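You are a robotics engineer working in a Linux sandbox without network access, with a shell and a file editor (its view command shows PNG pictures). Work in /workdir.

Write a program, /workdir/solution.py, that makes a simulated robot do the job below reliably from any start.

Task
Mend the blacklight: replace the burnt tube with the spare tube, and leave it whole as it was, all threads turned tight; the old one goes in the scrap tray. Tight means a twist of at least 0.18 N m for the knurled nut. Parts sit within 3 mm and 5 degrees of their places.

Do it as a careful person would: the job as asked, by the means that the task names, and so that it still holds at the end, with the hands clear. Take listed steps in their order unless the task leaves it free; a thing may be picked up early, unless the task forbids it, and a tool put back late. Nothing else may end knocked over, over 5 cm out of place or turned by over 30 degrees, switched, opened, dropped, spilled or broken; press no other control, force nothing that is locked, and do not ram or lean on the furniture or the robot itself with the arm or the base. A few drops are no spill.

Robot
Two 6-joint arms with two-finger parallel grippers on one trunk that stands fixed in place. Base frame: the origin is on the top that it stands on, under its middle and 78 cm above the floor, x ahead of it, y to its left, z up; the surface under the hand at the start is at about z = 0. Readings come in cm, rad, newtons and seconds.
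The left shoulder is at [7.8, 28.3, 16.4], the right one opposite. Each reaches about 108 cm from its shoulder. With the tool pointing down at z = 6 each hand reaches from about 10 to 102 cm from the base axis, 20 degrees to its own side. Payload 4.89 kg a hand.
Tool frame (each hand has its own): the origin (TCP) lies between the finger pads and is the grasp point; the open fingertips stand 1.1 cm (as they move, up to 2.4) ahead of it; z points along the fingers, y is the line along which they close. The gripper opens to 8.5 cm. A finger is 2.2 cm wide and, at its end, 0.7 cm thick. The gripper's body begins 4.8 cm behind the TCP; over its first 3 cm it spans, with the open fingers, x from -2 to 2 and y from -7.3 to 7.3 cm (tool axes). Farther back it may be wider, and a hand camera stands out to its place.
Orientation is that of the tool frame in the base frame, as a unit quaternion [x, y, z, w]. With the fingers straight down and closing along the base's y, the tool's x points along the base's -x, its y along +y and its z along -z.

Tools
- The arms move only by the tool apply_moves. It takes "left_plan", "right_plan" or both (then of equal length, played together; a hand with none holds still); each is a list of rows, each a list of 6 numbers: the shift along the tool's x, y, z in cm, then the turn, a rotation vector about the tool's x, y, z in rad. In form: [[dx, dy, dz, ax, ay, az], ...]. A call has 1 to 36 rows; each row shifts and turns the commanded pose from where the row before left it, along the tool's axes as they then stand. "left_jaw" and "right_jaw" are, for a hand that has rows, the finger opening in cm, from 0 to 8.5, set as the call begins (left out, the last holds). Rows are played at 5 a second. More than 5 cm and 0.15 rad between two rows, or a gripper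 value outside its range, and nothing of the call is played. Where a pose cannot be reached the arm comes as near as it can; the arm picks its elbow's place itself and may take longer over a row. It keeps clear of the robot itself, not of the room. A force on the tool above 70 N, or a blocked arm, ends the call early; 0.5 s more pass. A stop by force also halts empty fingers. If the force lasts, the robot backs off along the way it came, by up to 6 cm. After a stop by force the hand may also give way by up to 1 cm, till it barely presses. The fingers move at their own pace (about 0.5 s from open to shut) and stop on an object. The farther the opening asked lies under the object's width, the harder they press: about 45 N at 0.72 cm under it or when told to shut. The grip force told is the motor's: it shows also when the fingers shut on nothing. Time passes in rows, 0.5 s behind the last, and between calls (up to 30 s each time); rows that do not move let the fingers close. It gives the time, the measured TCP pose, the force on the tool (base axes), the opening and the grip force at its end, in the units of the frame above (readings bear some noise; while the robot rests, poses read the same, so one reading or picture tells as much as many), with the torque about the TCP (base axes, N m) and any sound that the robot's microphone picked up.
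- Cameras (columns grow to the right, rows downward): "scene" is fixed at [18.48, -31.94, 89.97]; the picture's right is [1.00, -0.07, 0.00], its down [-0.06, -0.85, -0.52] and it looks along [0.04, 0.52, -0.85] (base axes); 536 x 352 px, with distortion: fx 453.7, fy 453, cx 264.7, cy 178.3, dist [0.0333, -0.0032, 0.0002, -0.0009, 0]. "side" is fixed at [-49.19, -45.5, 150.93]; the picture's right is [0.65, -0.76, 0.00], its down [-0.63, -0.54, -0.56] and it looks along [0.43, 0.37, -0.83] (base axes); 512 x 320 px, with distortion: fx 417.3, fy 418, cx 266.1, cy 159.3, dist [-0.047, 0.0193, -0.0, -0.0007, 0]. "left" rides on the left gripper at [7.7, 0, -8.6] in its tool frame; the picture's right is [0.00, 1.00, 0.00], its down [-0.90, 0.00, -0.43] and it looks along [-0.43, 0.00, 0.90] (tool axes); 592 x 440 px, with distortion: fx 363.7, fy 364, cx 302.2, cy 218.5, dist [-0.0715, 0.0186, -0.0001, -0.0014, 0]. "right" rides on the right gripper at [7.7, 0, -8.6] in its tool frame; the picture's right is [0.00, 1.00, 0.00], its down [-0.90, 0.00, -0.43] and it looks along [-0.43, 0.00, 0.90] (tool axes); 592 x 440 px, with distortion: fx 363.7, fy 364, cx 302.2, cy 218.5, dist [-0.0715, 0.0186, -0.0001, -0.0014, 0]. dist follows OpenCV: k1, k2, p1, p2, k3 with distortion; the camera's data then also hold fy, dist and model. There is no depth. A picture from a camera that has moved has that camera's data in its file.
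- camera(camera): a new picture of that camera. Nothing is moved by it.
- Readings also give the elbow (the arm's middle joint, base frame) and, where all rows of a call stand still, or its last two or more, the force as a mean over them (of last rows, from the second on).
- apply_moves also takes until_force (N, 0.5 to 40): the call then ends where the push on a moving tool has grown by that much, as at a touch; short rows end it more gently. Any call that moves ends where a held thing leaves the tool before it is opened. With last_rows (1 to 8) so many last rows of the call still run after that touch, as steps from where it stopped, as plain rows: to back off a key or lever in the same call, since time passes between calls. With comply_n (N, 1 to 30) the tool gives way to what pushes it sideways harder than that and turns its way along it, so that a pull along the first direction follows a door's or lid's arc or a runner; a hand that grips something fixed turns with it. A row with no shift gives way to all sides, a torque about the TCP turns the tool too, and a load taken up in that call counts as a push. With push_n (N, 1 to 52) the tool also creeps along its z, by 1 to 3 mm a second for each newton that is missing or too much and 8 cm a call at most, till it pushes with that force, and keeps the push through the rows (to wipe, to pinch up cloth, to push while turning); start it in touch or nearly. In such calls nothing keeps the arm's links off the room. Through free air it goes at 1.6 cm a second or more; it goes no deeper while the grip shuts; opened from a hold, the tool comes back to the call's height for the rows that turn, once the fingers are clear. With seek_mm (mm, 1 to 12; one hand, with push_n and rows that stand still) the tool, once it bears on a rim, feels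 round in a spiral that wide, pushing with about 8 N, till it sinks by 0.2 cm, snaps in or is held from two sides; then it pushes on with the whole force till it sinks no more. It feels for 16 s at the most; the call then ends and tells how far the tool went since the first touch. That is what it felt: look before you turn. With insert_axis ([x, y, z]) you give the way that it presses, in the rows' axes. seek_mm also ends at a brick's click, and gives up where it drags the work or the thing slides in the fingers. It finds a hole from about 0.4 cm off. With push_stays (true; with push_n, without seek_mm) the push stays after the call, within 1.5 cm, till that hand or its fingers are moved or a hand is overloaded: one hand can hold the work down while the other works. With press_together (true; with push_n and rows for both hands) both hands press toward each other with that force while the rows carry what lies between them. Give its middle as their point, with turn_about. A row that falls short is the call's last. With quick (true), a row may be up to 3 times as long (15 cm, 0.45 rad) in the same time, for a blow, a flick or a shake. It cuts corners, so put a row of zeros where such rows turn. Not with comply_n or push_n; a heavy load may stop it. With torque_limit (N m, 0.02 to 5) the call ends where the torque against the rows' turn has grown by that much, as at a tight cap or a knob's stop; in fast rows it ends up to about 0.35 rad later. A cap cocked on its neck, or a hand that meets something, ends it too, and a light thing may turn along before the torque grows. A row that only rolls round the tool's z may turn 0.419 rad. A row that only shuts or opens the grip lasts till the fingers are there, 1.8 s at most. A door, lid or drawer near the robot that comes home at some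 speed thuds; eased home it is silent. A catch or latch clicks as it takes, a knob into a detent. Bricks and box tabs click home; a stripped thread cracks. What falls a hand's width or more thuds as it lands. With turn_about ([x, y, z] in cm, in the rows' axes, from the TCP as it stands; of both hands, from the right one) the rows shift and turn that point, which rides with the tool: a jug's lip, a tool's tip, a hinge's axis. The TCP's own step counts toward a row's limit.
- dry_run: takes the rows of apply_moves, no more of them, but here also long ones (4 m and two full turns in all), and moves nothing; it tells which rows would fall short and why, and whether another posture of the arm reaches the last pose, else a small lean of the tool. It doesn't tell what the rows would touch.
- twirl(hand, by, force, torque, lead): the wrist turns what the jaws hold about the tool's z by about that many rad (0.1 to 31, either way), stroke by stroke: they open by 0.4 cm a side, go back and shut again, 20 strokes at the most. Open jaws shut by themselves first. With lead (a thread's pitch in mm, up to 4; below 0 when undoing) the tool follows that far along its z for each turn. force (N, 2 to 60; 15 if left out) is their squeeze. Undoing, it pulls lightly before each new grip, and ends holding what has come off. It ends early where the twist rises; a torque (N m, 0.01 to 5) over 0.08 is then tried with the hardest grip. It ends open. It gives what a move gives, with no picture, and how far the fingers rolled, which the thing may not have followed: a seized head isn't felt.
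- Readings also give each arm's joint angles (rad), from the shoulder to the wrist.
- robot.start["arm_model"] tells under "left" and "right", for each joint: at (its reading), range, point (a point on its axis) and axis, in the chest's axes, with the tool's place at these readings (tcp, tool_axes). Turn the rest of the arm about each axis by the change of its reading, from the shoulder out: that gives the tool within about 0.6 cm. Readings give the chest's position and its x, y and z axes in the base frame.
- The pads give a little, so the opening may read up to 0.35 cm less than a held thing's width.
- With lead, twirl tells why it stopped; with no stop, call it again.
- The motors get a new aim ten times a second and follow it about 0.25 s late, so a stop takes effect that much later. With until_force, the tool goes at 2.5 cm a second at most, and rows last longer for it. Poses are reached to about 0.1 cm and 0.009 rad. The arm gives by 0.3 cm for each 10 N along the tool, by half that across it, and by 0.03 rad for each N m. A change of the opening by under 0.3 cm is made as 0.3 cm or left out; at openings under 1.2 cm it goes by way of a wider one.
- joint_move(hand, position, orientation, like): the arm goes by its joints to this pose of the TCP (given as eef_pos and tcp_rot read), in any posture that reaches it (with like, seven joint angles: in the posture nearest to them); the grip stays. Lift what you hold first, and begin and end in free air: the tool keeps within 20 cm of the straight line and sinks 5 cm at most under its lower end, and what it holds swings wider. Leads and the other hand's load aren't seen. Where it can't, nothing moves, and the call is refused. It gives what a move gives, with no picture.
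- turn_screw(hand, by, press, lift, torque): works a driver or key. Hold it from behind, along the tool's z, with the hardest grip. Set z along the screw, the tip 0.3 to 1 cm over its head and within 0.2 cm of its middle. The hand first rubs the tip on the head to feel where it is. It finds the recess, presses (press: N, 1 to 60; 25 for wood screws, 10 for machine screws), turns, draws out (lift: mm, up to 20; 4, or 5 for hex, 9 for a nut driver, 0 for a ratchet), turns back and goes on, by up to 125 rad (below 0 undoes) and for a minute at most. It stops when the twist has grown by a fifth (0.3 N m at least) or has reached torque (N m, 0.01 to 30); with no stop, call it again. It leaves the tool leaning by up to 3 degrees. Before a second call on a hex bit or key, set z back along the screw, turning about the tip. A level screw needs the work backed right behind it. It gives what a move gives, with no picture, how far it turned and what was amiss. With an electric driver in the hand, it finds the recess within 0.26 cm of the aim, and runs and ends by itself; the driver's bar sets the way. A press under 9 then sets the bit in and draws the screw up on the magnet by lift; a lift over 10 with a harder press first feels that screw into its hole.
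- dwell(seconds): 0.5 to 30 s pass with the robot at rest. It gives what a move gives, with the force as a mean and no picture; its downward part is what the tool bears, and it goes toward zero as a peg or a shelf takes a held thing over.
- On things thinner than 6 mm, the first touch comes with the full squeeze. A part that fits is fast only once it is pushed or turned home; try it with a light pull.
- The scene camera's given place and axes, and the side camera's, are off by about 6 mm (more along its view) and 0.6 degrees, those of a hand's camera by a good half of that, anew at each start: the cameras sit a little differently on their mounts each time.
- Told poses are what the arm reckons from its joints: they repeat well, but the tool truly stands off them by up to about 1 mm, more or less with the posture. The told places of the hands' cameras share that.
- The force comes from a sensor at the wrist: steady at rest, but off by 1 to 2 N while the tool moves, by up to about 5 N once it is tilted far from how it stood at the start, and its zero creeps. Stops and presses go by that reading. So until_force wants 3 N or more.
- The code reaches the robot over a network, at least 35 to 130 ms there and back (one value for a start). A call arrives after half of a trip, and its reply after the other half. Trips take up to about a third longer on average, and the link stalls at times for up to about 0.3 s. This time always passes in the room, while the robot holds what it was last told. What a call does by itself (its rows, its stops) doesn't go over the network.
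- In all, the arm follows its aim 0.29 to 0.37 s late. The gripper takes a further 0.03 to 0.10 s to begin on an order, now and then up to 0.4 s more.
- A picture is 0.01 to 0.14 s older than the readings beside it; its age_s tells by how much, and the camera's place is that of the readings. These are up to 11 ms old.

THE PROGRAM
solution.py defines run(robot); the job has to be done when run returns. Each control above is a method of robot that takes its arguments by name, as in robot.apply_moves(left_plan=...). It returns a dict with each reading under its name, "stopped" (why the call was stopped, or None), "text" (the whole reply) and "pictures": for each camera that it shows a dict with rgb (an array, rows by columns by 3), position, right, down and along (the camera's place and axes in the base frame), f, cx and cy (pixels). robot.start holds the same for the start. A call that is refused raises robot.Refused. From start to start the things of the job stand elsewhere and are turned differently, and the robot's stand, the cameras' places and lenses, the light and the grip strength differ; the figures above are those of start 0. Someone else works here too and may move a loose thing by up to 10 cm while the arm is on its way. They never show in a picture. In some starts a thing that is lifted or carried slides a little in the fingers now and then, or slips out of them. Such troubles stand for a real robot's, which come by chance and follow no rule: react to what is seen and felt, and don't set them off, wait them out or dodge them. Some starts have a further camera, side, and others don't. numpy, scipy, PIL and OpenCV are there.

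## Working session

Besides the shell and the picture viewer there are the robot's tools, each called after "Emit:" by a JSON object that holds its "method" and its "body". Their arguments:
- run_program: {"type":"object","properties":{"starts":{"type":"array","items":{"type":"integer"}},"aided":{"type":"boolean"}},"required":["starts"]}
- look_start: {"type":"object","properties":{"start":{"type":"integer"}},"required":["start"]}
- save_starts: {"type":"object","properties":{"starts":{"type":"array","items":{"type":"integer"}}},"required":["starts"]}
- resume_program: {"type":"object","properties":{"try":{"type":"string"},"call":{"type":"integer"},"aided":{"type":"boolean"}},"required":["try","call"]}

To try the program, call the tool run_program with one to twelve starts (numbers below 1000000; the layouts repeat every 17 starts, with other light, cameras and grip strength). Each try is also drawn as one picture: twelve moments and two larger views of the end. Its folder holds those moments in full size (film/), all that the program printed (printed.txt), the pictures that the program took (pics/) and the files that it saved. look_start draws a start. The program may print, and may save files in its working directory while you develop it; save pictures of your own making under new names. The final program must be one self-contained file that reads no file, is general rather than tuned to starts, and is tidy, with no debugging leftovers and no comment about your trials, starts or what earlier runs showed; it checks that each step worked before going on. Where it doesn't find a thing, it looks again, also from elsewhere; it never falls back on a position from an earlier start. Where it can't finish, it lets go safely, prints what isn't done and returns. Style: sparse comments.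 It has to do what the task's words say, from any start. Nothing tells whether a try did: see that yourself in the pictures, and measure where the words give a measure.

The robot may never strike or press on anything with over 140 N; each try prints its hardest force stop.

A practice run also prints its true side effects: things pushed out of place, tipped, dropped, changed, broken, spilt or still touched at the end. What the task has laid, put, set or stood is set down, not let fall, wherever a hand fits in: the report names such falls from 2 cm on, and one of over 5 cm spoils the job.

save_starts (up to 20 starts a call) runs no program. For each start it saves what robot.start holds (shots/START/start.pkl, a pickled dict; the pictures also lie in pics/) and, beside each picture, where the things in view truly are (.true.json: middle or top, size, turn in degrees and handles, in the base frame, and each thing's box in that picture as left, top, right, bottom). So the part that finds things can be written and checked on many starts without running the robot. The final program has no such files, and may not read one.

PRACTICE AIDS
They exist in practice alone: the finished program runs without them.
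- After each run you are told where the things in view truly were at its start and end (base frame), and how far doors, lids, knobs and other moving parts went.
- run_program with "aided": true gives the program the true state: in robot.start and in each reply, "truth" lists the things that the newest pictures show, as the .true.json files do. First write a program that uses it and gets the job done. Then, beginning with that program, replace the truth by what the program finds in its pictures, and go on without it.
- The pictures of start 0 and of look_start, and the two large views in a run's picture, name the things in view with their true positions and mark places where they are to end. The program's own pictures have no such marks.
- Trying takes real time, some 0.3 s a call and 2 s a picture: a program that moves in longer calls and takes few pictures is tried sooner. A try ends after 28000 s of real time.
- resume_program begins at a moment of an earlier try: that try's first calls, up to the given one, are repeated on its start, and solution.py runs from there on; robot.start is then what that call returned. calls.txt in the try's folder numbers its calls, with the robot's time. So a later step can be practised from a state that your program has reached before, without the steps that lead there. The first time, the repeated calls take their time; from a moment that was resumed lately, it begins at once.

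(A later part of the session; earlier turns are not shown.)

```bash
cd /workdir && ls && wc -l src/* && cat src/a_motion.py src/b_view.py
```

```text
__pycache__
build.py
ds.py
lg
lv.py
m1.py
mont.py
mounts.pkl
pics
runs
shots
showtruth.py
sl.py
solution.py
src
start0
t1.py
t10.py
t11.py
t12.py
t13.py
t14.py
t2.py
t3.py
t4.py
t5.py
t6.py
t7.py
t8.py
t9.py
v
vh.py
xlib.py
  257 src/a_motion.py
  199 src/aided.py
  126 src/b_view.py
  178 src/c_shapes.py
  162 src/d_match.py
  202 src/e_bench.py
   32 src/exp1.py
  342 src/f_hands.py
  332 src/g_job.py
   53 src/h_dev.py
 1883 total
"""Replaces the blacklight's burnt tube: nuts and plates off, tubes swapped, plates and nuts on, nuts tight.

Things are found by fitting their shapes to the hand cameras' pictures. Lengths are in cm; poses are 4x4 matrices.
"""
from collections import namedtuple
from itertools import product

import cv2
import numpy as np
from scipy.ndimage import map_coordinates, maximum_filter
from scipy.spatial import cKDTree
from scipy.spatial.transform import Rotation

PI = np.pi
UP = np.array([0.0, 0.0, 1.0])


class Trouble(Exception):
    """A step of the job could not be done."""


# ---------------------------------------------------------------- geometry

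def wrap(angle):
    return (angle + PI) % (2 * PI) - PI


def turn(vector):
    return Rotation.from_rotvec(vector).as_matrix()


def rotvec(matrix):
    return Rotation.from_matrix(matrix).as_rotvec()


def norm(vector):
    return float(np.linalg.norm(vector))


def ray(yaw):
    return np.array([np.cos(yaw), np.sin(yaw), 0.0])


def frame(position=(0, 0, 0), axes=np.eye(3)):
    pose = np.eye(4)
    pose[:3, :3], pose[:3, 3] = axes, position
    return pose


def flat(x, y, z, yaw):
    return frame([x, y, z], turn([0, 0, yaw]))


def down(x, y, z, yaw):
    """Tool pose with the fingers down and the camera on the side that yaw points to."""
    return frame([x, y, z], turn([0, 0, yaw]) @ np.diag([1.0, -1.0, -1.0]))


def yaw_of(pose):
    return float(np.arctan2(pose[1, 0], pose[0, 0]))


def shifted(pose, shift):
    return frame(pose[:3, 3] + shift, pose[:3, :3])


def at_height(pose, z):
    return shifted(pose, UP * (z - pose[2, 3]))


def carry(pose, points):
    return np.asarray(points, float) @ pose[:3, :3].T + pose[:3, 3]


def inverse(pose):
    return np.linalg.inv(pose)


def fingertip(opening):
    """How far the fingertips stand ahead of the TCP."""
    return float(np.sqrt(5.7 ** 2 - (opening / 2 - 0.5) ** 2) - 3.22)


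# ---------------------------------------------------------------- arms

ROW_CM, ROW_RAD, ROLL_RAD, ROLL_MAX = 4.8, 0.145, 0.416, 2.9
UPPER_ARM, FOREARM, WRIST_LINK, TOOL_LENGTH, SIDE_OFFSET = 42.5, 39.2, 10.0, 24.2, 13.4
STILL = [0.0] * 6


def row_between(a, b):
    step = inverse(a) @ b
    return [float(v) for v in (*step[:3, 3], *rotvec(step[:3, :3]))]


class Arm:
    """Moves one arm through poses of the base frame; aim is the pose last commanded."""

    def __init__(self, robot, name):
        self.robot, self.name = robot, name
        self.side = 1 if name == "right" else -1
        axis = robot.start["arm_model"][name]["point"][0]
        self.base = np.add(robot.start["chest position"], axis)
        self.reply = robot.start
        self.aim = self.pose

    def reading(self, key):
        return self.reply[f"{self.name}_{key}"]

    @property
    def pose(self):
        return frame(self.reading("eef_pos"), Rotation.from_quat(self.reading("tcp_rot")).as_matrix())

    @property
    def opening(self):
        return self.reading("opening")

    @property
    def force(self):
        return np.array(self.reply.get(f"{self.name}_mean force", self.reading("contact_force")))

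    def heard(self, sound):
        return any(line.startswith("heard") and sound in line for line in self.reply["text"].split("\n"))

    def posture(self, pose):
        """Base joint, wrist roll, and the span from shoulder to wrist, for a tool pose."""
        wrist = pose[:3, 3] - TOOL_LENGTH * pose[:3, 2] - self.base
        radius = max(np.hypot(wrist[0], wrist[1]), SIDE_OFFSET)
        heading = np.arctan2(wrist[1], wrist[0]) - self.side * np.arcsin(SIDE_OFFSET / radius)
        link = np.cross(pose[:3, 2], ray(heading + PI / 2))
        link /= norm(link)
        roll = np.arctan2(-pose[:3, 0] @ np.cross(pose[:3, 2], link), -pose[:3, 0] @ link)
        inner = wrist - WRIST_LINK * link
        span = np.hypot(inner @ ray(heading), inner[2])
        return self.side * wrap(heading), self.side * roll, span, inner @ ray(heading)

    def within_reach(self, pose):
        _, roll, span, ahead = self.posture(pose)
        return abs(roll) < ROLL_MAX + 0.06 and 16.5 < span < UPPER_ARM + FOREARM - 2.5 and ahead > 5

    def line(self, a, b, step):
        """Poses from a to b, turning the way round that the wrist allows."""
        (base_a, roll_a, *_), (base_b, roll_b, *_) = self.posture(a), self.posture(b)
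        swing = wrap(yaw_of(b) - yaw_of(a))
        needed = self.side * (wrap(base_b - base_a) - (roll_b - roll_a))
        swing += 2 * PI * round((needed - swing) / (2 * PI))
        lean = rotvec((turn(UP * swing) @ a[:3, :3]).T @ b[:3, :3])
        shift = b[:3, 3] - a[:3, 3]
        count = int(max(1, np.ceil(norm(shift) / step), np.ceil(norm(lean) / ROW_RAD)))
        poses = []
        if abs(swing) + norm(lean) > count * ROW_RAD:
            if a[2, 2] < -0.9999 and norm(lean) < 0.02:
                rest = swing - np.sign(swing) * count * (ROW_RAD - norm(lean) / count)
                rolls = int(np.ceil(abs(rest) / ROLL_RAD))
                poses = [a @ frame(axes=turn(-UP * rest * i / rolls)) for i in range(1, rolls + 1)]
                a, swing = poses[-1], swing - rest
                lean = rotvec((turn(UP * swing) @ a[:3, :3]).T @ b[:3, :3])
            else:
                count = int(np.ceil((abs(swing) + norm(lean)) / ROW_RAD))
        for t in np.arange(1, count + 1) / count:
            poses.append(frame(a[:3, 3] + t * shift, turn(UP * swing * t) @ a[:3, :3] @ turn(lean * t)))
        return poses

    def path(self, waypoints, step=ROW_CM):
        poses = [self.aim]
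        for goal in waypoints:
            poses += self.line(poses[-1], goal, step)
        return poses[1:]

    def play(self, poses, jaw=None, **options):
        """Plays the poses as rows; False if the call ended before the last one."""
        for first in range(0, len(poses), 36):
            part = [self.aim] + poses[first:first + 36]
            rows = [np.round(row_between(a, b), 6).tolist() for a, b in zip(part, part[1:])]
            call = {f"{self.name}_plan": rows, **options}
            if jaw is not None:
                call[f"{self.name}_jaw"] = float(np.clip(jaw, 0, 8.5))
            self.reply = self.robot.apply_moves(**call)
            self.aim, pose = part[-1], self.pose
            miss = row_between(self.aim, pose)
            if self.reply["stopped"] or "out of reach" in self.reply["text"] or norm(miss[:3]) > 0.8:
                self.aim = self.nearest_on(part, pose)
                return False
            if norm(self.force) < 2.5:
                self.aim = self.aim @ frame(0.2 * np.array(miss[:3]), turn(0.2 * np.array(miss[3:])))
        return True

    @staticmethod
    def nearest_on(poses, pose):
        """Where the commanded pose lies after a call that ended early."""
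        weight = np.array([1, 1, 1, 5, 5, 5])
        best, gap = pose, 0.35
        for a, b in zip(poses, poses[1:]):
            row, got = np.array(row_between(a, b)), np.array(row_between(a, pose))
            t = np.clip((row * weight) @ (got * weight) / max(norm(row * weight) ** 2, 1e-9), 0, 1)
            if norm((got - t * row) * weight) < gap:
                best, gap = a @ frame(t * row[:3], turn(t * row[3:])), norm((got - t * row) * weight)
        return best

    def go(self, *waypoints, jaw=None, step=ROW_CM, settle=1, **options):
        return self.play(self.path(waypoints, step) + [waypoints[-1]] * settle, jaw, **options)

    def touch(self, goal, force=4.0, step=0.4):
        """A slow move that ends at a touch; True if it touched."""
        return not self.play(self.path([goal], step), until_force=force)

    def grip(self, opening):
        self.play([self.aim], opening)

    def can_go(self, *waypoints):
        if not all(self.within_reach(pose) for pose in waypoints):
            return False
        poses = [self.aim] + self.path(waypoints)
        keep = np.unique(np.linspace(0, len(poses) - 1, min(len(poses), 37)).round().astype(int))
        rows = [row_between(poses[i], poses[j]) for i, j in zip(keep, keep[1:])]
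        return "fall short" not in self.robot.dry_run(**{f"{self.name}_plan": rows})["text"]

    def around_base(self, base, reach, z, roll):
        heading = self.side * base
        x, y, _ = self.base + reach * ray(heading) + SIDE_OFFSET * ray(heading + self.side * PI / 2)
        return down(x, y, z, PI + heading - self.side * roll)

    def polar(self, pose):
        base, roll, _, ahead = self.posture(pose)
        return np.array([base, ahead + WRIST_LINK, pose[2, 3], roll])

    def swing(self, *goals):
        """Moves with the fingers down along arcs round the arm's own base."""
        start, poses = self.polar(self.aim), [self.aim]
        for goal in goals:
            count = 1 + int(norm(np.subtract(goal, start) * [8, 0.25, 0.25, 3]))
            for t in np.arange(1, count + 1) / count:
                poses += self.line(poses[-1], self.around_base(*(start + t * (goal - start))), ROW_CM)
            start = np.array(goal, float)
        return self.play(poses[1:])

    def park(self):
        """Folds the arm high up with its shoulder turned away from the work."""
        if self.aim[2, 3] < 36:
            self.go(at_height(self.aim, 36), settle=0)
        base, _, _, roll = self.polar(self.aim)
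        self.swing(np.array([base, 22, 60, roll]), np.array([2.36, 22, 60, np.clip(roll + 2.36 - base, -2, 2.5)]))

    def come_to(self, pose):
        """From far or from the parking place to a pose high over the work."""
        if self.aim[2, 3] < 36:
            self.go(at_height(self.aim, 36), settle=0)
        now, goal = self.polar(self.aim), self.polar(pose)
        if now[0] > 2:
            self.swing(np.array([goal[0], 22, 60, goal[3]]), goal)
        return self.go(pose)

    def stroke(self, angle, advance=0.0, jaw=None, rate=ROLL_RAD, **options):
        """Rolls about the tool's z, after the fingers have reached jaw."""
        count = int(np.ceil(abs(angle) / rate))
        poses = [self.aim @ frame(UP * advance * t, turn(UP * angle * t)) for t in np.arange(count + 1) / count]
        return self.play(poses if jaw is not None else poses[1:], jaw, **options)


# ---------------------------------------------------------------- pictures

def box(x, y, z):
    """A box as its low and high corner; each side is a half width or a range."""
    return np.array([side if np.ndim(side) else (-side, side) for side in (x, y, z)], float).T


def corners(solid):
    return np.array([[solid[i, 0], solid[j, 1], solid[k, 2]] for i in (0, 1) for j in (0, 1) for k in (0, 1)])


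def fingers(opening):
    """Boxes round the fingers, their links and the gripper's body, in the tool frame."""
    tip, gap = fingertip(opening), opening / 2
    solids = [box(2.2, 6.0, (-6.0, -4.8))]
    for side in (-1, 1):
        solids.append(box(1.15, sorted([side * gap, side * (gap + 0.8)]), (tip - 3.9, tip)))
        solids.append(box(1.0, sorted([side * gap, side * (gap + 1.5)]), (tip - 4.5, tip - 0.8)))
        solids.append(box(1.7, sorted([side * (gap - 0.3), side * (gap + 3.4)]), (-5.5, tip - 3.9)))
    return solids


class View:
    """One picture with its camera, its edges and its colours."""

    def __init__(self, picture, mount):
        axes = Rotation.from_matrix(np.column_stack([picture[k] for k in ("right", "down", "along")]))
        self.told = frame(picture["position"], axes.as_matrix())
        self.camera = self.told @ mount
        self.focal = np.array([picture["f"], picture.get("fy", picture["f"])])
        self.centre = np.array([picture["cx"], picture["cy"]])
        self.lens = picture.get("dist", np.zeros(5))
        self.rgb = cv2.GaussianBlur(np.asarray(picture["rgb"], np.float32), (0, 0), 0.9)
        self.clear = np.zeros(self.rgb.shape[:2], np.uint8)
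        self.clear[3:-3, 3:-3] = 1
        self.fields = {}
        self.find_edges()
        self.find_colours()

    def find_edges(self):
        level = np.log(self.rgb + 14)
        gx, gy = (cv2.Sobel(level, cv2.CV_32F, *order, scale=0.125) for order in ((1, 0), (0, 1)))
        slope = np.sqrt((gx * gx + gy * gy).mean(2))
        angle = 0.5 * np.arctan2(2 * (gx * gy).sum(2), (gx * gx - gy * gy).sum(2))
        noise = float(np.median(slope))
        floor = 0.006 + 1.5 * noise * np.sqrt(140 / (self.rgb.mean(2) + 14))
        rows, columns = np.nonzero((slope > floor) & (self.clear > 0))
        spot, angle, peak = np.column_stack([columns, rows]), angle[rows, columns], slope[rows, columns]
        normal = np.column_stack([np.cos(angle), np.sin(angle)])
        before, after = (self.sample(slope, spot + side * normal) for side in (-1, 1))
        ridge = (peak > before) & (peak >= after)
        offset = 0.5 * (before - after)[ridge] / (before - 2 * peak + after)[ridge]
        self.edges = spot[ridge] + offset[:, None] * normal[ridge]
        self.slants = np.exp(2j * angle[ridge])
        self.strengths = np.clip(peak / floor[rows, columns] - 0.8, 0, 1)[ridge]
        self.tree = cKDTree(self.key(self.edges, self.slants))
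        self.smooth = slope < floor + 0.025

    def find_colours(self):
        grey = np.median(self.rgb[:260][self.rgb[:260].mean(2) > np.percentile(self.rgb[:260].mean(2), 55)], 0)
        r, g, b = np.moveaxis(np.log((self.rgb + 8) / (grey + 8)), 2, 0)
        light = (r + g + b) / 3
        stripes = cv2.morphologyEx(light, cv2.MORPH_TOPHAT, cv2.getStructuringElement(cv2.MORPH_ELLIPSE, (23, 23)))

        def over(value, level, width):
            return np.clip((value - level) / width + 0.5, 0, 1)

        plain = 1 - over(np.maximum(abs(r - g), abs(b - g)), 0.22, 0.15)
        self.colours = {
            "yellow": over(g - b + 0.2 * over(self.rgb[..., 0], 240, 20), 0.38, 0.2) * (1 - over(r - g, 0.68, 0.2)),
            "red": over(r - g, 0.65, 0.25) * (1 - over(g - b, 0.4, 0.25)) * over(r - b, 0.4, 0.2),
            "purple": over(b - g, 0.3, 0.2) * over(b - r, 0.05, 0.1),
            "dark": plain * (1 - over(light, -0.6, 0.3)),
            "pale": plain * over(light, -0.75, 0.3),
            "bare": plain * self.smooth,
            "white": plain * over(light, -0.2, 0.2),
            "stripe": plain * over(light, -0.3, 0.2) * over(stripes, 0.14, 0.16),
        }

    @staticmethod
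    def key(pixels, slants):
        return np.column_stack([pixels, 3.5 * slants.real, 3.5 * slants.imag])

    @staticmethod
    def sample(image, pixels):
        return map_coordinates(image, [pixels[..., 1], pixels[..., 0]], order=1)

    def pick(self, image, pixels):
        """The nearest pixels' values; the rim of every such image is empty."""
        height, width = image.shape
        return image[np.clip(pixels[..., 1] + 0.5, 0, height - 1).astype(int),
                     np.clip(pixels[..., 0] + 0.5, 0, width - 1).astype(int)]

    def project(self, points):
        local = (points - self.camera[:3, 3]) @ self.camera[:3, :3]
        depth = np.maximum(local[..., 2], 0.5)
        x, y = np.clip(local[..., 0] / depth, -1.5, 1.5), np.clip(local[..., 1] / depth, -1.5, 1.5)
        k1, k2, p1, p2, _ = self.lens
        r2 = x * x + y * y
        gain = 1 + r2 * (k1 + k2 * r2)
        u = x * gain + 2 * p1 * x * y + p2 * (r2 + 2 * x * x)
        v = y * gain + 2 * p2 * x * y + p1 * (r2 + 2 * y * y)
        return np.stack([u, v], -1) * self.focal + self.centre

    def hide(self, pose, solids):
        """Leaves out what these boxes cover."""
        for solid in solids:
            hull = cv2.convexHull(self.project(carry(pose, corners(solid))).round().astype(np.int32))
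            cv2.fillConvexPoly(self.clear, hull, 0)
            cv2.polylines(self.clear, [hull], True, 0, 5)
        self.fields = {}

    def field(self, blur):
        """For each pixel, the slant of the edges near it, as a complex number no larger than 1."""
        if blur not in self.fields:
            image = np.zeros((*self.clear.shape, 2), np.float32)
            column, row = self.edges.round().astype(int).T
            spacing = np.sqrt(2 / (1 + abs(self.slants.real)))
            value = self.slants * self.strengths / np.sqrt(spacing) * self.clear[row, column]
            image[row, column] = np.column_stack([value.real, value.imag])
            image = cv2.GaussianBlur(image, (0, 0), blur) * (2.5 * blur)
            slants = image[..., 0] + 1j * image[..., 1]
            self.fields[blur] = (slants / np.maximum(abs(slants), 1) * self.clear).astype(np.complex64)
        return self.fields[blur]
```

```bash
cd /workdir && cat src/c_shapes.py src/d_match.py
```

```text
# ---------------------------------------------------------------- the things of the job

class Shape:
    """A thing's edges as points, its colours as spots, and the boxes that hide them. x is its length.

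    bulk is what the fingers keep clear of; least is the share of edges and colour that a true fit has.
    """

    def __init__(self, name, length, width, height, least=(0.52, 0.75)):
        self.name, self.size, self.least = name, np.array([length, width, height]), least
        self.width, self.height, self.top = width, height, height / 2
        self.edges, self.solids, self.spots = np.zeros((0, 10)), [], {}
        self.bulk, self.afar = self.solids, self

    def add(self, points, tangents, facing=0.0, radius=0.0):
        """An edge with a radius is a cylinder's outline; one with a facing shows from that side only."""
        rows = np.zeros((len(points), 10))
        rows[:, :3], rows[:, 3:6], rows[:, 6:9], rows[:, 9] = points, tangents, facing, radius
        self.edges = np.vstack([self.edges, rows])

    def line(self, a, b, radius=0.0):
        step = np.subtract(b, a)
        count = int(2 + 4 * np.sqrt(norm(step)))
        self.add(a + np.outer((np.arange(count) + 0.5) / count, step), step / norm(step), radius=radius)

    def rod(self, a, b, radius):
        self.line(a, b, radius)
        self.line(a, b, -radius)

    def ring(self, centre, radius, axis=UP, outer=False):
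        first = np.roll(axis, 1)
        angles = np.linspace(0, 2 * PI, int(10 + 14 * radius), endpoint=False)[:, None]
        out = np.cos(angles) * first + np.sin(angles) * np.cross(axis, first)
        self.add(centre + radius * out, np.cross(axis, out), out if outer else 0.0)

    def rectangle(self, x, y, z):
        for side in (-1, 1):
            self.line((-x, side * y, z), (x, side * y, z))
            self.line((side * x, -y, z), (side * x, y, z))

    def paint(self, colour, xs, ys, z):
        spots = [(x, y, z) for x in {*xs, *np.negative(xs)} for y in {*ys, *np.negative(ys)}]
        self.spots[colour] = np.array([*self.spots.get(colour, []), *spots], float)

    def include(self, part, centre, with_edges):
        if with_edges:
            self.edges = np.vstack([self.edges, part.edges + [*centre, *[0] * 7]])
        self.solids += [solid + centre for solid in part.solids]
        for colour, spots in part.spots.items():
            self.spots[colour] = np.array([*self.spots.get(colour, []), *(spots + centre)])

    def seen(self, points, eye):
        """Which of these points no box of the thing hides from the eye."""
        shown = np.ones(len(points), bool)
        for low, high in self.solids:
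            with np.errstate(divide="ignore", invalid="ignore"):
                a, b = (low + 0.04 - points) / (eye - points), (high - 0.04 - points) / (eye - points)
            shown &= np.maximum(np.minimum(a, b).max(1), 0) >= np.maximum(a, b).min(1)
        return shown

    def outline(self, eye):
        """Points and tangents of the edges that show from the eye, given in the thing's frame."""
        points, tangents, facing, radius = np.split(self.edges, [3, 6, 9], axis=1)
        aside = np.cross(tangents, eye - points)
        points = points + radius * aside / (np.linalg.norm(aside, axis=1, keepdims=True) + 1e-9)
        shown = ((facing * (eye - points)).sum(1) >= 0) & self.seen(points, eye)
        return points[shown], tangents[shown]


def frame_shape(name, length, width, height, window, rail, colour):
    shape = Shape(name, length, width, height)
    end, half, top = shape.size / 2
    for z in (top, -top):
        shape.rectangle(end, half, z)
    for side in (-1, 1):
        shape.line((side * window, -half, top), (side * window, half, top))
        shape.line((-window, side * (half - rail), top), (window, side * (half - rail), top))
        shape.solids.append(box(sorted([side * window, side * end]), half, top))
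        shape.solids.append(box(end, sorted([side * half, side * (half - rail)]), top))
    shape.paint(colour, (8.1, 9.6), (half - 1.2, half - 0.5), top)
    shape.paint(colour, (1.5, 4.5), (half - rail / 2,), top)
    return shape


def plate_shape(name, *figures):
    shape = frame_shape(name, 2 * PLATE_END, *figures)
    for side in (-1, 1):
        shape.ring((side * STUD_X, 0, shape.top), 0.41)
    return shape


def tube_shape(name, colour):
    shape = Shape(name, 14.6, 1.6, 1.6, least=(0.45, 0.6))
    shape.top, shape.bulk = 0.0, [box(7.3, 0.8, 0.8)]
    shape.rod((-6.8, 0, 0), (0, 0, 0), 0.8)
    shape.rod((0, 0, 0), (6.8, 0, 0), 0.8)
    for side in (-1, 1):
        shape.rod((side * 6.85, 0, 0), (side * 7.3, 0, 0), 0.23)
        shape.line((side * 7.3, -0.15, 0.15), (side * 7.3, 0.15, 0.15))
        for x in (5.6, 6.8):
            shape.ring((side * x, 0, 0), 0.8, ray(0), outer=True)
    shape.solids.append(box(6.8, 0.55, 0.55))
    shape.paint("yellow", (7.0, 7.15), (0,), 0.1)
    shape.paint(colour, (0.7, 2.1, 3.5), (0,), 0.55)
    shape.afar = distant_tube_shape(name)
    return shape


def distant_tube_shape(name):
    shape = Shape(name, 14.6, 1.6, 1.6, least=(0.45, 0.87))
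    shape.top = 0.0
    shape.rod((-5.6, 0, 0), (0, 0, 0), 0.78)
    shape.rod((0, 0, 0), (5.6, 0, 0), 0.78)
    shape.paint("stripe", (0.5, 1.5, 2.5, 3.5, 4.5, 5.3), (0, 0.3), 0.4)
    return shape


def nut_shape():
    shape = Shape("knurled nut", 2.6, 2.6, 1.6)
    shape.bulk = [box(1.2, 1.2, 0.8)]
    shape.ring((0, 0, 0.79), 1.23)
    shape.ring((0, 0, 0.8), 0.3)
    shape.ring((0, 0, -0.62), 1.22, outer=True)
    shape.rod((0, 0, -0.6), (0, 0, 0.7), 1.27)
    shape.solids.append(box(0.9, 0.9, 0.75))
    shape.paint("yellow", (0.3, 0.7), (0.7,), 0.8)
    return shape


def tray_shape():
    shape = Shape("scrap tray", 21.0, 10.0, 2.6, least=(0.35, 0.9))
    shape.rectangle(10.5, 5.0, 1.3)
    shape.rectangle(10.1, 4.6, 1.3)
    for side in (-1, 1):
        shape.solids.append(box(sorted([side * 10.1, side * 10.5]), 5.0, 1.3))
        shape.solids.append(box(10.5, sorted([side * 4.6, side * 5.0]), 1.3))
    shape.solids.append(box(10.5, 5.0, (-1.3, TRAY_FLOOR - 1.3)))
    shape.paint("red", (1, 3, 5, 7, 9.3), (1.8, 3.8), 1.3)
    return shape


def foot_shape():
    """The lamp's foot plate alone, whatever lies on the lamp. Its origin is on the table."""
    shape = Shape("blacklight", 23.6, 9.6, 7.7, least=(0.5, 0.4))
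    for z in (0.1, BASE_TOP):
        shape.rectangle(11.78, 4.78, z)
    shape.solids.append(box(11.8, 4.8, (0, BASE_TOP)))
    shape.solids += [box(end * STUD_X + np.array([-0.3, 0.3]), 0.3, (0, STUD_TOP)) for end in (-1, 1)]
    shape.paint("dark", (2, 6, 11), (4.0,), BASE_TOP)
    shape.top = BASE_TOP
    return shape


def lamp_shape(plates=(), nuts=(), loose_edges=False):
    """The lamp with these plates on it and nuts at these ends."""
    shape = foot_shape()
    for part in (HOUSING, *plates):
        shape.include(part, UP * (shape.top + part.top), loose_edges or not plates)
        shape.top += part.height
    for end in nuts:
        shape.include(NUT, np.array([end * STUD_X, 0, shape.top + NUT.top]), loose_edges)
    return shape


PLATE_END, STUD_X, STUD_TOP, BASE_TOP, HOUSING_TOP, TUBE_Z, TRAY_FLOOR = 10.2, 9.0, 7.7, 0.8, 4.6, 3.2, 0.4
HOUSING = frame_shape("housing", 20.72, 5.78, HOUSING_TOP - BASE_TOP, 7.78, 0.38, "purple")
GUARD = plate_shape("tube guard", 5.6, 0.8, 7.6, 0.6, "yellow")
GUARD.solids += [box((x - 0.15, x + 0.15), 2.2, 0.15) for x in range(-6, 7, 2)]
PANE = plate_shape("filter pane", 5.0, 0.9, 7.2, 0.6, "dark")
PANE.paint("purple", (1, 3.5, 6), (0.9,), 0.2)
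PANE.solids.append(box(7.2, 2.0, 0.15))
BEZEL = plate_shape("lamp bezel", 4.4, 0.8, 6.8, 0.7, "pale")
PLATES = (GUARD, PANE, BEZEL)
BURNT, SPARE = tube_shape("burnt tube", "pale"), tube_shape("spare tube", "white")
NUT, TRAY, FOOT = nut_shape(), tray_shape(), foot_shape()
FOOT.solids.append(box(10.4, 2.9, (BASE_TOP, 7.1)))


# ---------------------------------------------------------------- matching shapes to pictures

Match = namedtuple("Match", "pose edges colour shown score good")
RANDOM = np.random.default_rng(0)


def moved(pose, steps):
    """The pose after steps of six numbers (shift, turn) in its own axes."""
    steps = np.asarray(steps, float)
    change = np.tile(np.eye(4), (*steps.shape[:-1], 1, 1))
    change[..., :3, :3], change[..., :3, 3] = turn(steps[..., 3:]), steps[..., :3]
    return pose @ change


def draw(view, poses, points, tangents=None):
    """Pixels of a thing's points at these poses, and the edges' normals there as complex numbers."""
    axes = np.swapaxes(poses[..., :3, :3], -1, -2)
    placed = points @ axes + poses[..., None, :3, 3]
    pixels = view.project(placed)
    if tangents is None:
        return pixels
    along = view.project(placed + 0.05 * tangents @ axes) - pixels
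    normals = along[..., 1] - 1j * along[..., 0]
    return pixels, normals / (abs(normals) + 1e-9)


def eye_in(view, pose):
    return carry(inverse(pose), view.camera[:3, 3])


def colour_fit(view, shape, poses, eye):
    shares = []
    for colour, spots in shape.spots.items():
        pixels = draw(view, poses, spots[shape.seen(spots, eye)])
        clear = view.pick(view.clear, pixels)
        shares.append(((view.pick(view.colours[colour], pixels) * clear).sum(-1) + 0.25) / (clear.sum(-1) + 0.5))
    return np.mean(shares, 0)


def rate(view, shape, poses, blur):
    """How well each of many nearby poses suits the picture."""
    eye = eye_in(view, poses[0])
    points, tangents = shape.outline(eye)
    thin = 1 + int(len(points) * blur / 400)
    pixels, normals = draw(view, poses, points[::thin], tangents[::thin])
    agree = (view.pick(view.field(blur), pixels) * np.conj(normals * normals)).real
    shown = view.pick(view.clear, pixels).mean(-1)
    merit = agree.mean(-1) + shown * (0.5 * colour_fit(view, shape, poses, eye) - 0.45)
    return merit / max(shown.max(), 0.2)


def pair_edges(view, shape, pose, reach):
    """The shape's points that have an edge of like slant within reach, with that edge."""
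    points, tangents = shape.outline(eye_in(view, pose))
    pixels, normals = draw(view, pose, points, tangents)
    clear = view.pick(view.clear, pixels) > 0
    gap, index = view.tree.query(view.key(pixels, normals * normals), distance_upper_bound=reach + 1.2)
    found = clear & np.isfinite(gap)
    return points[found], view.edges[index[found]], normals[found], clear


def misses(view, pose, points, edges, normals):
    offsets = draw(view, pose, points) - edges
    return offsets[:, 0] * normals.real + offsets[:, 1] * normals.imag


def solve(residuals, steps, spread):
    """Robust least squares for steps that are expected within spread; a spread of 0 holds one."""
    free = np.flatnonzero(spread)
    for _ in range(3):
        now = residuals(steps)
        slopes = np.column_stack([(residuals(steps + 1e-4 * np.eye(len(steps))[i]) - now) / 1e-4 for i in free])
        weighted = slopes.T * 0.3 / (1 + (now / 0.8) ** 2)
        pull = 1 / np.square(spread)[free]
        steps = steps.copy()
        steps[free] -= np.linalg.solve(weighted @ slopes + np.diag(pull), weighted @ now + pull * steps[free])
    return steps


def judge(view, shape, pose):
    *pairs, clear = pair_edges(view, shape, pose, 1.0)
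    edges = np.exp(-0.5 * (misses(view, pose, *pairs) / 1.1) ** 2).sum() / max(clear.sum(), 15)
    colour = float(colour_fit(view, shape, pose, eye_in(view, pose)))
    shown = float(clear.mean()) if len(clear) else 0.0
    good = edges > shape.least[0] and colour > shape.least[1] and shown > 0.12
    return Match(pose, edges, colour, shown, shown * (edges + 0.5 * colour - 0.5), good)


def settle(view, shape, pose, spread, steps=np.zeros(6)):
    """Draws the shape onto the nearest edges."""
    for reach in (2.0, 1.3, 1.0):
        pairs = pair_edges(view, shape, moved(pose, steps), reach)[:3]
        steps = solve(lambda trial: misses(view, moved(pose, trial), *pairs), steps, spread)
    return judge(view, shape, moved(pose, steps))


def locate(view, shape, pose, spread, tries=1200):
    """The best fit of the shape near a pose; spread is the doubt along and about its own axes."""
    spread = np.asarray(spread, float)
    best, scatter = np.zeros((1, 6)), spread
    for blur, keep in ((4.0, 30), (2.5, 16), (1.5, 8), (1.0, 8)):
        steps = np.vstack([best, best[RANDOM.integers(len(best), size=tries)]])
        steps[len(best):] += RANDOM.normal(size=(tries, 6)) * scatter * RANDOM.uniform(0.2, 1.2, (tries, 1))
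        rating = rate(view, shape, moved(pose, steps), blur) - 0.004 * ((steps / (spread + 1e-9)) ** 2).sum(1)
        best, scatter, tries = steps[np.argsort(-rating)[:keep]], 0.4 * scatter, max(500, tries // 2)
    fits = [settle(view, shape, pose, spread, steps) for steps in (np.zeros(6), *best[::3])]
    return max(fits, key=lambda fit: fit.score)


def scan(view, shape, z, centre, reach, count=4, cell=0.3):
    """Likely level poses of the shape with its origin at height z, from a top view of the picture."""
    half = int((reach + shape.size[0] / 2) / cell)
    ticks = np.arange(-half, half + 1) * cell
    grid = np.stack(np.meshgrid(centre[0] + ticks, centre[1] + ticks, [z + shape.top], indexing="ij"), -1)[:, :, 0]
    pixels = view.project(grid)
    slants, clear = view.pick(view.field(2.0), pixels), view.pick(view.clear, pixels)
    normals = np.sqrt(slants)
    dx, dy = (normals.real * step[..., 0] + normals.imag * step[..., 1] for step in np.gradient(pixels, axis=(0, 1)))
    slants = abs(slants) * np.exp(2j * np.arctan2(dy, dx))
    points, tangents = shape.outline(UP * 1e3)
    level = (abs(points[:, 2] - shape.top) < 0.85) & (abs(tangents[:, 2]) < 0.6)
    points, headings = points[level], np.arctan2(tangents[level, 1], tangents[level, 0])
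    layers = [slants.real, slants.imag] + [view.pick(view.colours[c], pixels) * clear for c in shape.spots]
    span = int(shape.size[0] * 0.56 / cell) + 1

    def response(layer, spots, weights, yaw):
        kernel = np.zeros((2 * span + 1,) * 2, np.float32)
        np.add.at(kernel, tuple((spots @ turn(UP * yaw).T / cell + span).round().astype(int).T[:2]), weights)
        return cv2.filter2D(np.float32(layer), -1, kernel / len(spots), borderType=cv2.BORDER_CONSTANT)

    yaws = [0.0] if shape.size[0] == shape.width else np.arange(0, PI, PI / 60)
    scores = []
    for yaw in yaws:
        wanted = -np.exp(2j * (headings + yaw))
        scores.append(response(layers[0], points, wanted.real, yaw) + response(layers[1], points, wanted.imag, yaw))
        for layer, spots in zip(layers[2:], shape.spots.values()):
            scores[-1] += response(layer, spots, 0.5 / len(shape.spots), yaw)
    best, which = np.max(scores, 0), np.argmax(scores, 0)
    best[np.linalg.norm(grid[..., :2] - centre[:2], axis=2) > reach] = 0
    peaks = np.argwhere((best == maximum_filter(best, 7)) & (best > 0.25))
    peaks = sorted(map(tuple, peaks), key=lambda peak: -best[peak])[:count]
    return [flat(*grid[peak][:2], z, yaws[which[peak]]) for peak in peaks]


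def calibrate(views, shape, pose, mount):
    """The camera's true seat on the hand and the shape's true pose, from views from several sides."""
    def seen_at(view, steps):
        return view.camera @ inverse(moved(view.told @ mount, steps[:6])) @ moved(pose, steps[6:])

    spread = np.array([0.45, 0.45, 0.6, 0.007, 0.007, 0.007, 1, 1, 0, 0, 0, 0.05])
    starts = [locate(view, shape, pose, [0.5, 0.5, 0.3, 0.004, 0.004, 0.015]).pose for view in views]
    steps = np.zeros(12)
    for reach in (1.0, 2.0, 1.3, 1.0):
        pairs = [pair_edges(view, shape, start, reach)[:3] for view, start in zip(views, starts)]
        for _ in range(2):
            steps = solve(lambda trial: np.concatenate(
                [misses(view, seen_at(view, trial), *pair) for view, pair in zip(views, pairs)]), steps, spread)
        starts = [seen_at(view, steps) for view in views]
    worst = min(judge(view, shape, start).edges for view, start in zip(views, starts))
    return moved(mount, steps[:6]), moved(pose, steps[6:]), worst
```

```bash
cd /workdir && cat src/e_bench.py
```

```text
# ---------------------------------------------------------------- what stands on the table

class Part:
    """A thing and where it was last seen; lost if it is known not to be there any more."""

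    def __init__(self, shape, pose=None):
        self.shape, self.name, self.pose = shape, shape.name, pose
        self.lost = pose is None
        self.mistaken = []


def filled(solid, spacing):
    ticks = [np.linspace(low, high, 2 + int((high - low) / spacing)) for low, high in solid.T]
    return np.stack(np.meshgrid(*ticks), -1).reshape(-1, 3)


def tool_points(opening):
    """Points of the fingers, the gripper's body and its camera, in the tool frame."""
    tip, gap = fingertip(opening), opening / 2
    points = [filled(box(2.0, max(4.0, gap + 3.1), (-7.8, -4.8)), 1.5), filled(box((5, 10), 2.5, (-10, -7)), 1.5)]
    for side in (-1, 1):
        points.append(filled(box(1.1, sorted([side * gap, side * (gap + 0.7)]), (tip - 3.9, tip)), 0.6))
        points.append(filled(box(0.9, sorted([side * gap, side * (gap + 1.3)]), (tip - 4.5, tip - 1.0)), 0.7))
        points.append(filled(box(1.7, sorted([side * gap, side * (gap + 3.1)]), (-4.8, tip - 4.3)), 1.2))
    return np.vstack(points)


def tilt_of(pose):
    return float(np.arccos(np.clip(pose[2, 2], -1, 1)))


def apart(a, b):
    return norm(a[:3, 3] - b[:3, 3])


class Bench:
    """What is known of the things on the table. seats are their places in the lamp's frame."""

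    def __init__(self, arm_bases):
        self.lamp, self.tray = Part(lamp_shape()), Part(TRAY)
        self.burnt, self.spare = Part(BURNT), Part(SPARE)
        self.plates, self.nuts = [Part(shape) for shape in PLATES], [Part(NUT), Part(NUT)]
        self.parts = [self.lamp, self.tray, self.burnt, self.spare, *self.plates, *self.nuts]
        self.seats = {self.burnt: frame(UP * TUBE_Z), self.spare: frame(UP * TUBE_Z)}
        z = HOUSING_TOP
        for plate in self.plates:
            self.seats[plate] = frame(UP * (z + plate.shape.top))
            z += plate.shape.height
        for nut, end in zip(self.nuts, (1, -1)):
            self.seats[nut] = frame([end * STUD_X, 0, z + NUT.top])
        self.mounted = {self.burnt, *self.plates, *self.nuts}
        self.pillars = [(base[:2], 11.5) for base in arm_bases] + [(np.zeros(2), 5.5)]
        self.overview = None

    def seat(self, part):
        return self.lamp.pose @ self.seats[part]

    def others(self, part):
        return [other for other in self.parts if other is not part and not other.lost]

    def lamp_as_built(self, loose_edges=False):
        plates = [plate.shape for plate in self.plates if plate in self.mounted]
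        ends = [np.sign(self.seats[nut][0, 3]) for nut in self.nuts if nut in self.mounted]
        return lamp_shape(plates, ends, loose_edges)

    def place_lamp(self, pose):
        self.lamp.pose, self.lamp.lost = pose, False
        for part in self.mounted:
            part.pose, part.lost = self.seat(part), False

    def clearance(self, points, part=None):
        """The least distance of these points from the table and from all known things but this part."""
        least = points[:, 2].min()
        points = points[points[:, 2] < 12]
        for other in self.others(part) if len(points) else ():
            local = carry(inverse(other.pose), points)
            for low, high in other.shape.bulk:
                least = min(least, np.linalg.norm(np.maximum(np.maximum(low - local, local - high), 0), axis=1).min())
        return least

    def clear_of_robot(self, points):
        """The robot's bases widen above the table, and the arm does not mind what it holds."""
        points = points[points[:, 2] > 2.5]
        return all(np.all(np.linalg.norm(points[:, :2] - axis, axis=1) > radius) for axis, radius in self.pillars)

    def free_spots(self, part, near, yaws, cell=0.4):
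        """Level poses on bare table with room for the fingers, the nearest first."""
        xs, ys = np.arange(1, 45, cell), np.arange(-60, 60, cell)
        grid = np.stack(np.meshgrid(xs, ys, [0], indexing="ij"), -1)[:, :, 0]
        view, shape, spots = self.overview, part.shape, []
        free = view.pick((view.colours["bare"] > 0.5) & (view.clear > 0), view.project(grid))
        for other in self.others(part):
            local = carry(inverse(other.pose), grid)
            free &= np.any(abs(local[..., :2]) > other.shape.size[:2] / 2 + 0.3, axis=2)
        for axis, radius in self.pillars:
            free &= np.linalg.norm(grid[..., :2] - axis, axis=2) > radius + 0.5
        ticks = np.arange(-32, 33) * cell
        for yaw in yaws:
            along, across, _ = abs(np.stack(np.meshgrid(ticks, ticks, [0], indexing="ij"), -1)[:, :, 0]
                                   @ turn(UP * yaw)).transpose(2, 0, 1)
            footprint = (along < shape.size[0] / 2 + 0.6) & (across < shape.width / 2 + 0.6)
            footprint |= (along < min(4.5, shape.size[0] / 2 + 1.8)) & (across < shape.width / 2 + 1.6)
            room = cv2.erode(np.uint8(free), np.uint8(footprint), borderValue=0)
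            spots += [(norm(spot[:2] - near[:2]), *spot[:2], yaw) for spot in grid[room > 0]]
        chosen = []
        for _, x, y, yaw in sorted(spots):
            pose = flat(x, y, shape.height / 2, yaw)
            if all(apart(pose, other) > 1.5 for other in chosen):
                chosen.append(pose)
                yield pose

    def levels(self, part, spot):
        """The heights at which the part's middle may be if it lies flat at this spot."""
        tops = {0.0}
        for other in self.others(part):
            local = carry(inverse(other.pose), spot)
            if np.all(abs(local[:2]) < other.shape.size[:2] / 2) and tilt_of(other.pose) < 0.02:
                if other is self.lamp:
                    tops |= {BASE_TOP, HOUSING_TOP}
                elif other is self.tray:
                    tops.add(TRAY_FLOOR)
                elif other in self.plates:
                    tops.add(round(other.pose[2, 3] + other.shape.top, 2))
        return [top + part.shape.height / 2 for top in sorted(tops)]

    def fit(self, view, part, pose, doubt=0.6):
        """The part's pose near this one: lying flat on something if that explains the picture."""
        shape = part.shape
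        roll, pitch, yaw = 0.05 * (shape in PLATES), 0.04 * (shape is not NUT), 0.07 * (shape is not NUT)
        if shape is TRAY:
            return locate(view, shape, pose, [doubt, doubt, 0, 0, 0, yaw])
        free = locate(view, shape, pose, [doubt, doubt, 0.4, roll, pitch, yaw])
        fits = [free]
        for z in self.levels(part, free.pose[:3, 3]):
            if abs(z - free.pose[2, 3]) < 0.8 and tilt_of(free.pose) < 0.15:
                level = flat(*free.pose[:2, 3], z, yaw_of(free.pose))
                match = locate(view, shape, level, [0.3, 0.3, 0, 0, 0, 0.2 * yaw], 600)
                fits.append(match._replace(score=match.score + 0.06))
        return max(fits, key=lambda match: match.score)

    def track(self, view, part):
        """Follows a thing that should be where it was; False if it is not."""
        if part is self.lamp or part in self.mounted:
            spread = [0.25, 0.25, 0, 0, 0, 0.01]
            match = locate(view, self.lamp_as_built(), self.lamp.pose, spread, 600)
            match = match if match.good else locate(view, FOOT, self.lamp.pose, spread, 600)
            log("lamp", match, self.lamp)  # DEV
            if match.good:
                self.place_lamp(match.pose)
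            self.lamp.lost = not match.good
        else:
            match = self.fit(view, part, part.pose)
            log("track", match, part)  # DEV
            part.pose, part.lost = (match.pose, False) if match.good else (part.pose, True)
        return match.good

    def search(self, view, part):
        """Looks for the part in the whole picture."""
        eye = view.camera[:3, 3]
        centre, reach = (eye + 0.7 * eye[2] * view.camera[:3, 2]) * [1, 1, 0], min(0.85 * eye[2], 40)
        shape = self.lamp_as_built(True) if part is self.lamp else part.shape.afar
        if part is self.lamp:
            fits = [locate(view, model, pose, [0.6, 0.6, 0, 0, 0, 0.04])
                    for model in (shape, FOOT) for pose in scan(view, model, 0, centre, reach, 3)]
        elif shape is not part.shape:
            fits = [locate(view, shape, pose, [0.5, 0.5, 0.1, 0, 0.03, 0.05], 500)
                    for z in self.heights(part) for pose in scan(view, shape, z, centre, reach, 8)]
        else:
            guesses = [pose for z in self.heights(part) for pose in scan(view, shape, z, centre, reach)]
            fits = [self.fit(view, part, pose) for pose in guesses + self.landings(view, part)]
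        twins = [other.pose for other in self.others(part) if other.shape.size[0] == shape.size[0] != 2 * PLATE_END]
        fits = [fit for fit in fits if fit.good and fit.shown > 0.7 and fit.score > 0.3 and fit.pose[0, 3] > -3
                and all(apart(fit.pose, twin) > 1.5 for twin in twins)]
        if not fits:
            log("search failed", None, part)  # DEV
            return False
        best = max(fits, key=lambda fit: fit.score - 0.3 * sum(apart(fit.pose, p) < 1.5 for p in part.mistaken))
        log("search", best, part)  # DEV
        if part is self.lamp:
            wanted = -PI / 2 if part.pose is None else yaw_of(part.pose)
            self.place_lamp(best.pose @ flat(0, 0, 0, PI * (abs(wrap(yaw_of(best.pose) - wanted)) > PI / 2)))
        else:
            part.pose, part.lost = best.pose, False
        return True

    def heights(self, part):
        if part.pose is None or part is self.tray:
            return [part.shape.height / 2]
        return self.levels(part, part.pose[:3, 3])

    def landings(self, view, part):
        """Poses in which a plate that fell may lean on something."""
        if part not in self.plates or part.pose is None:
            return []
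        fits = []
        for z, roll in product((1.5, 3.0, 5.5, 7.5), (-0.7, -0.25, 0.25, 0.7)):
            if z < part.pose[2, 3] + 1:
                start = flat(*part.pose[:2, 3], z, yaw_of(part.pose)) @ frame(axes=turn([roll, 0, 0]))
                fits.append(locate(view, part.shape, start, [1.5, 1.8, 1.0, 0.2, 0.12, 0.1], 2500))
        return [fit.pose for fit in sorted(fits, key=lambda fit: -fit.score)[:3]]
```

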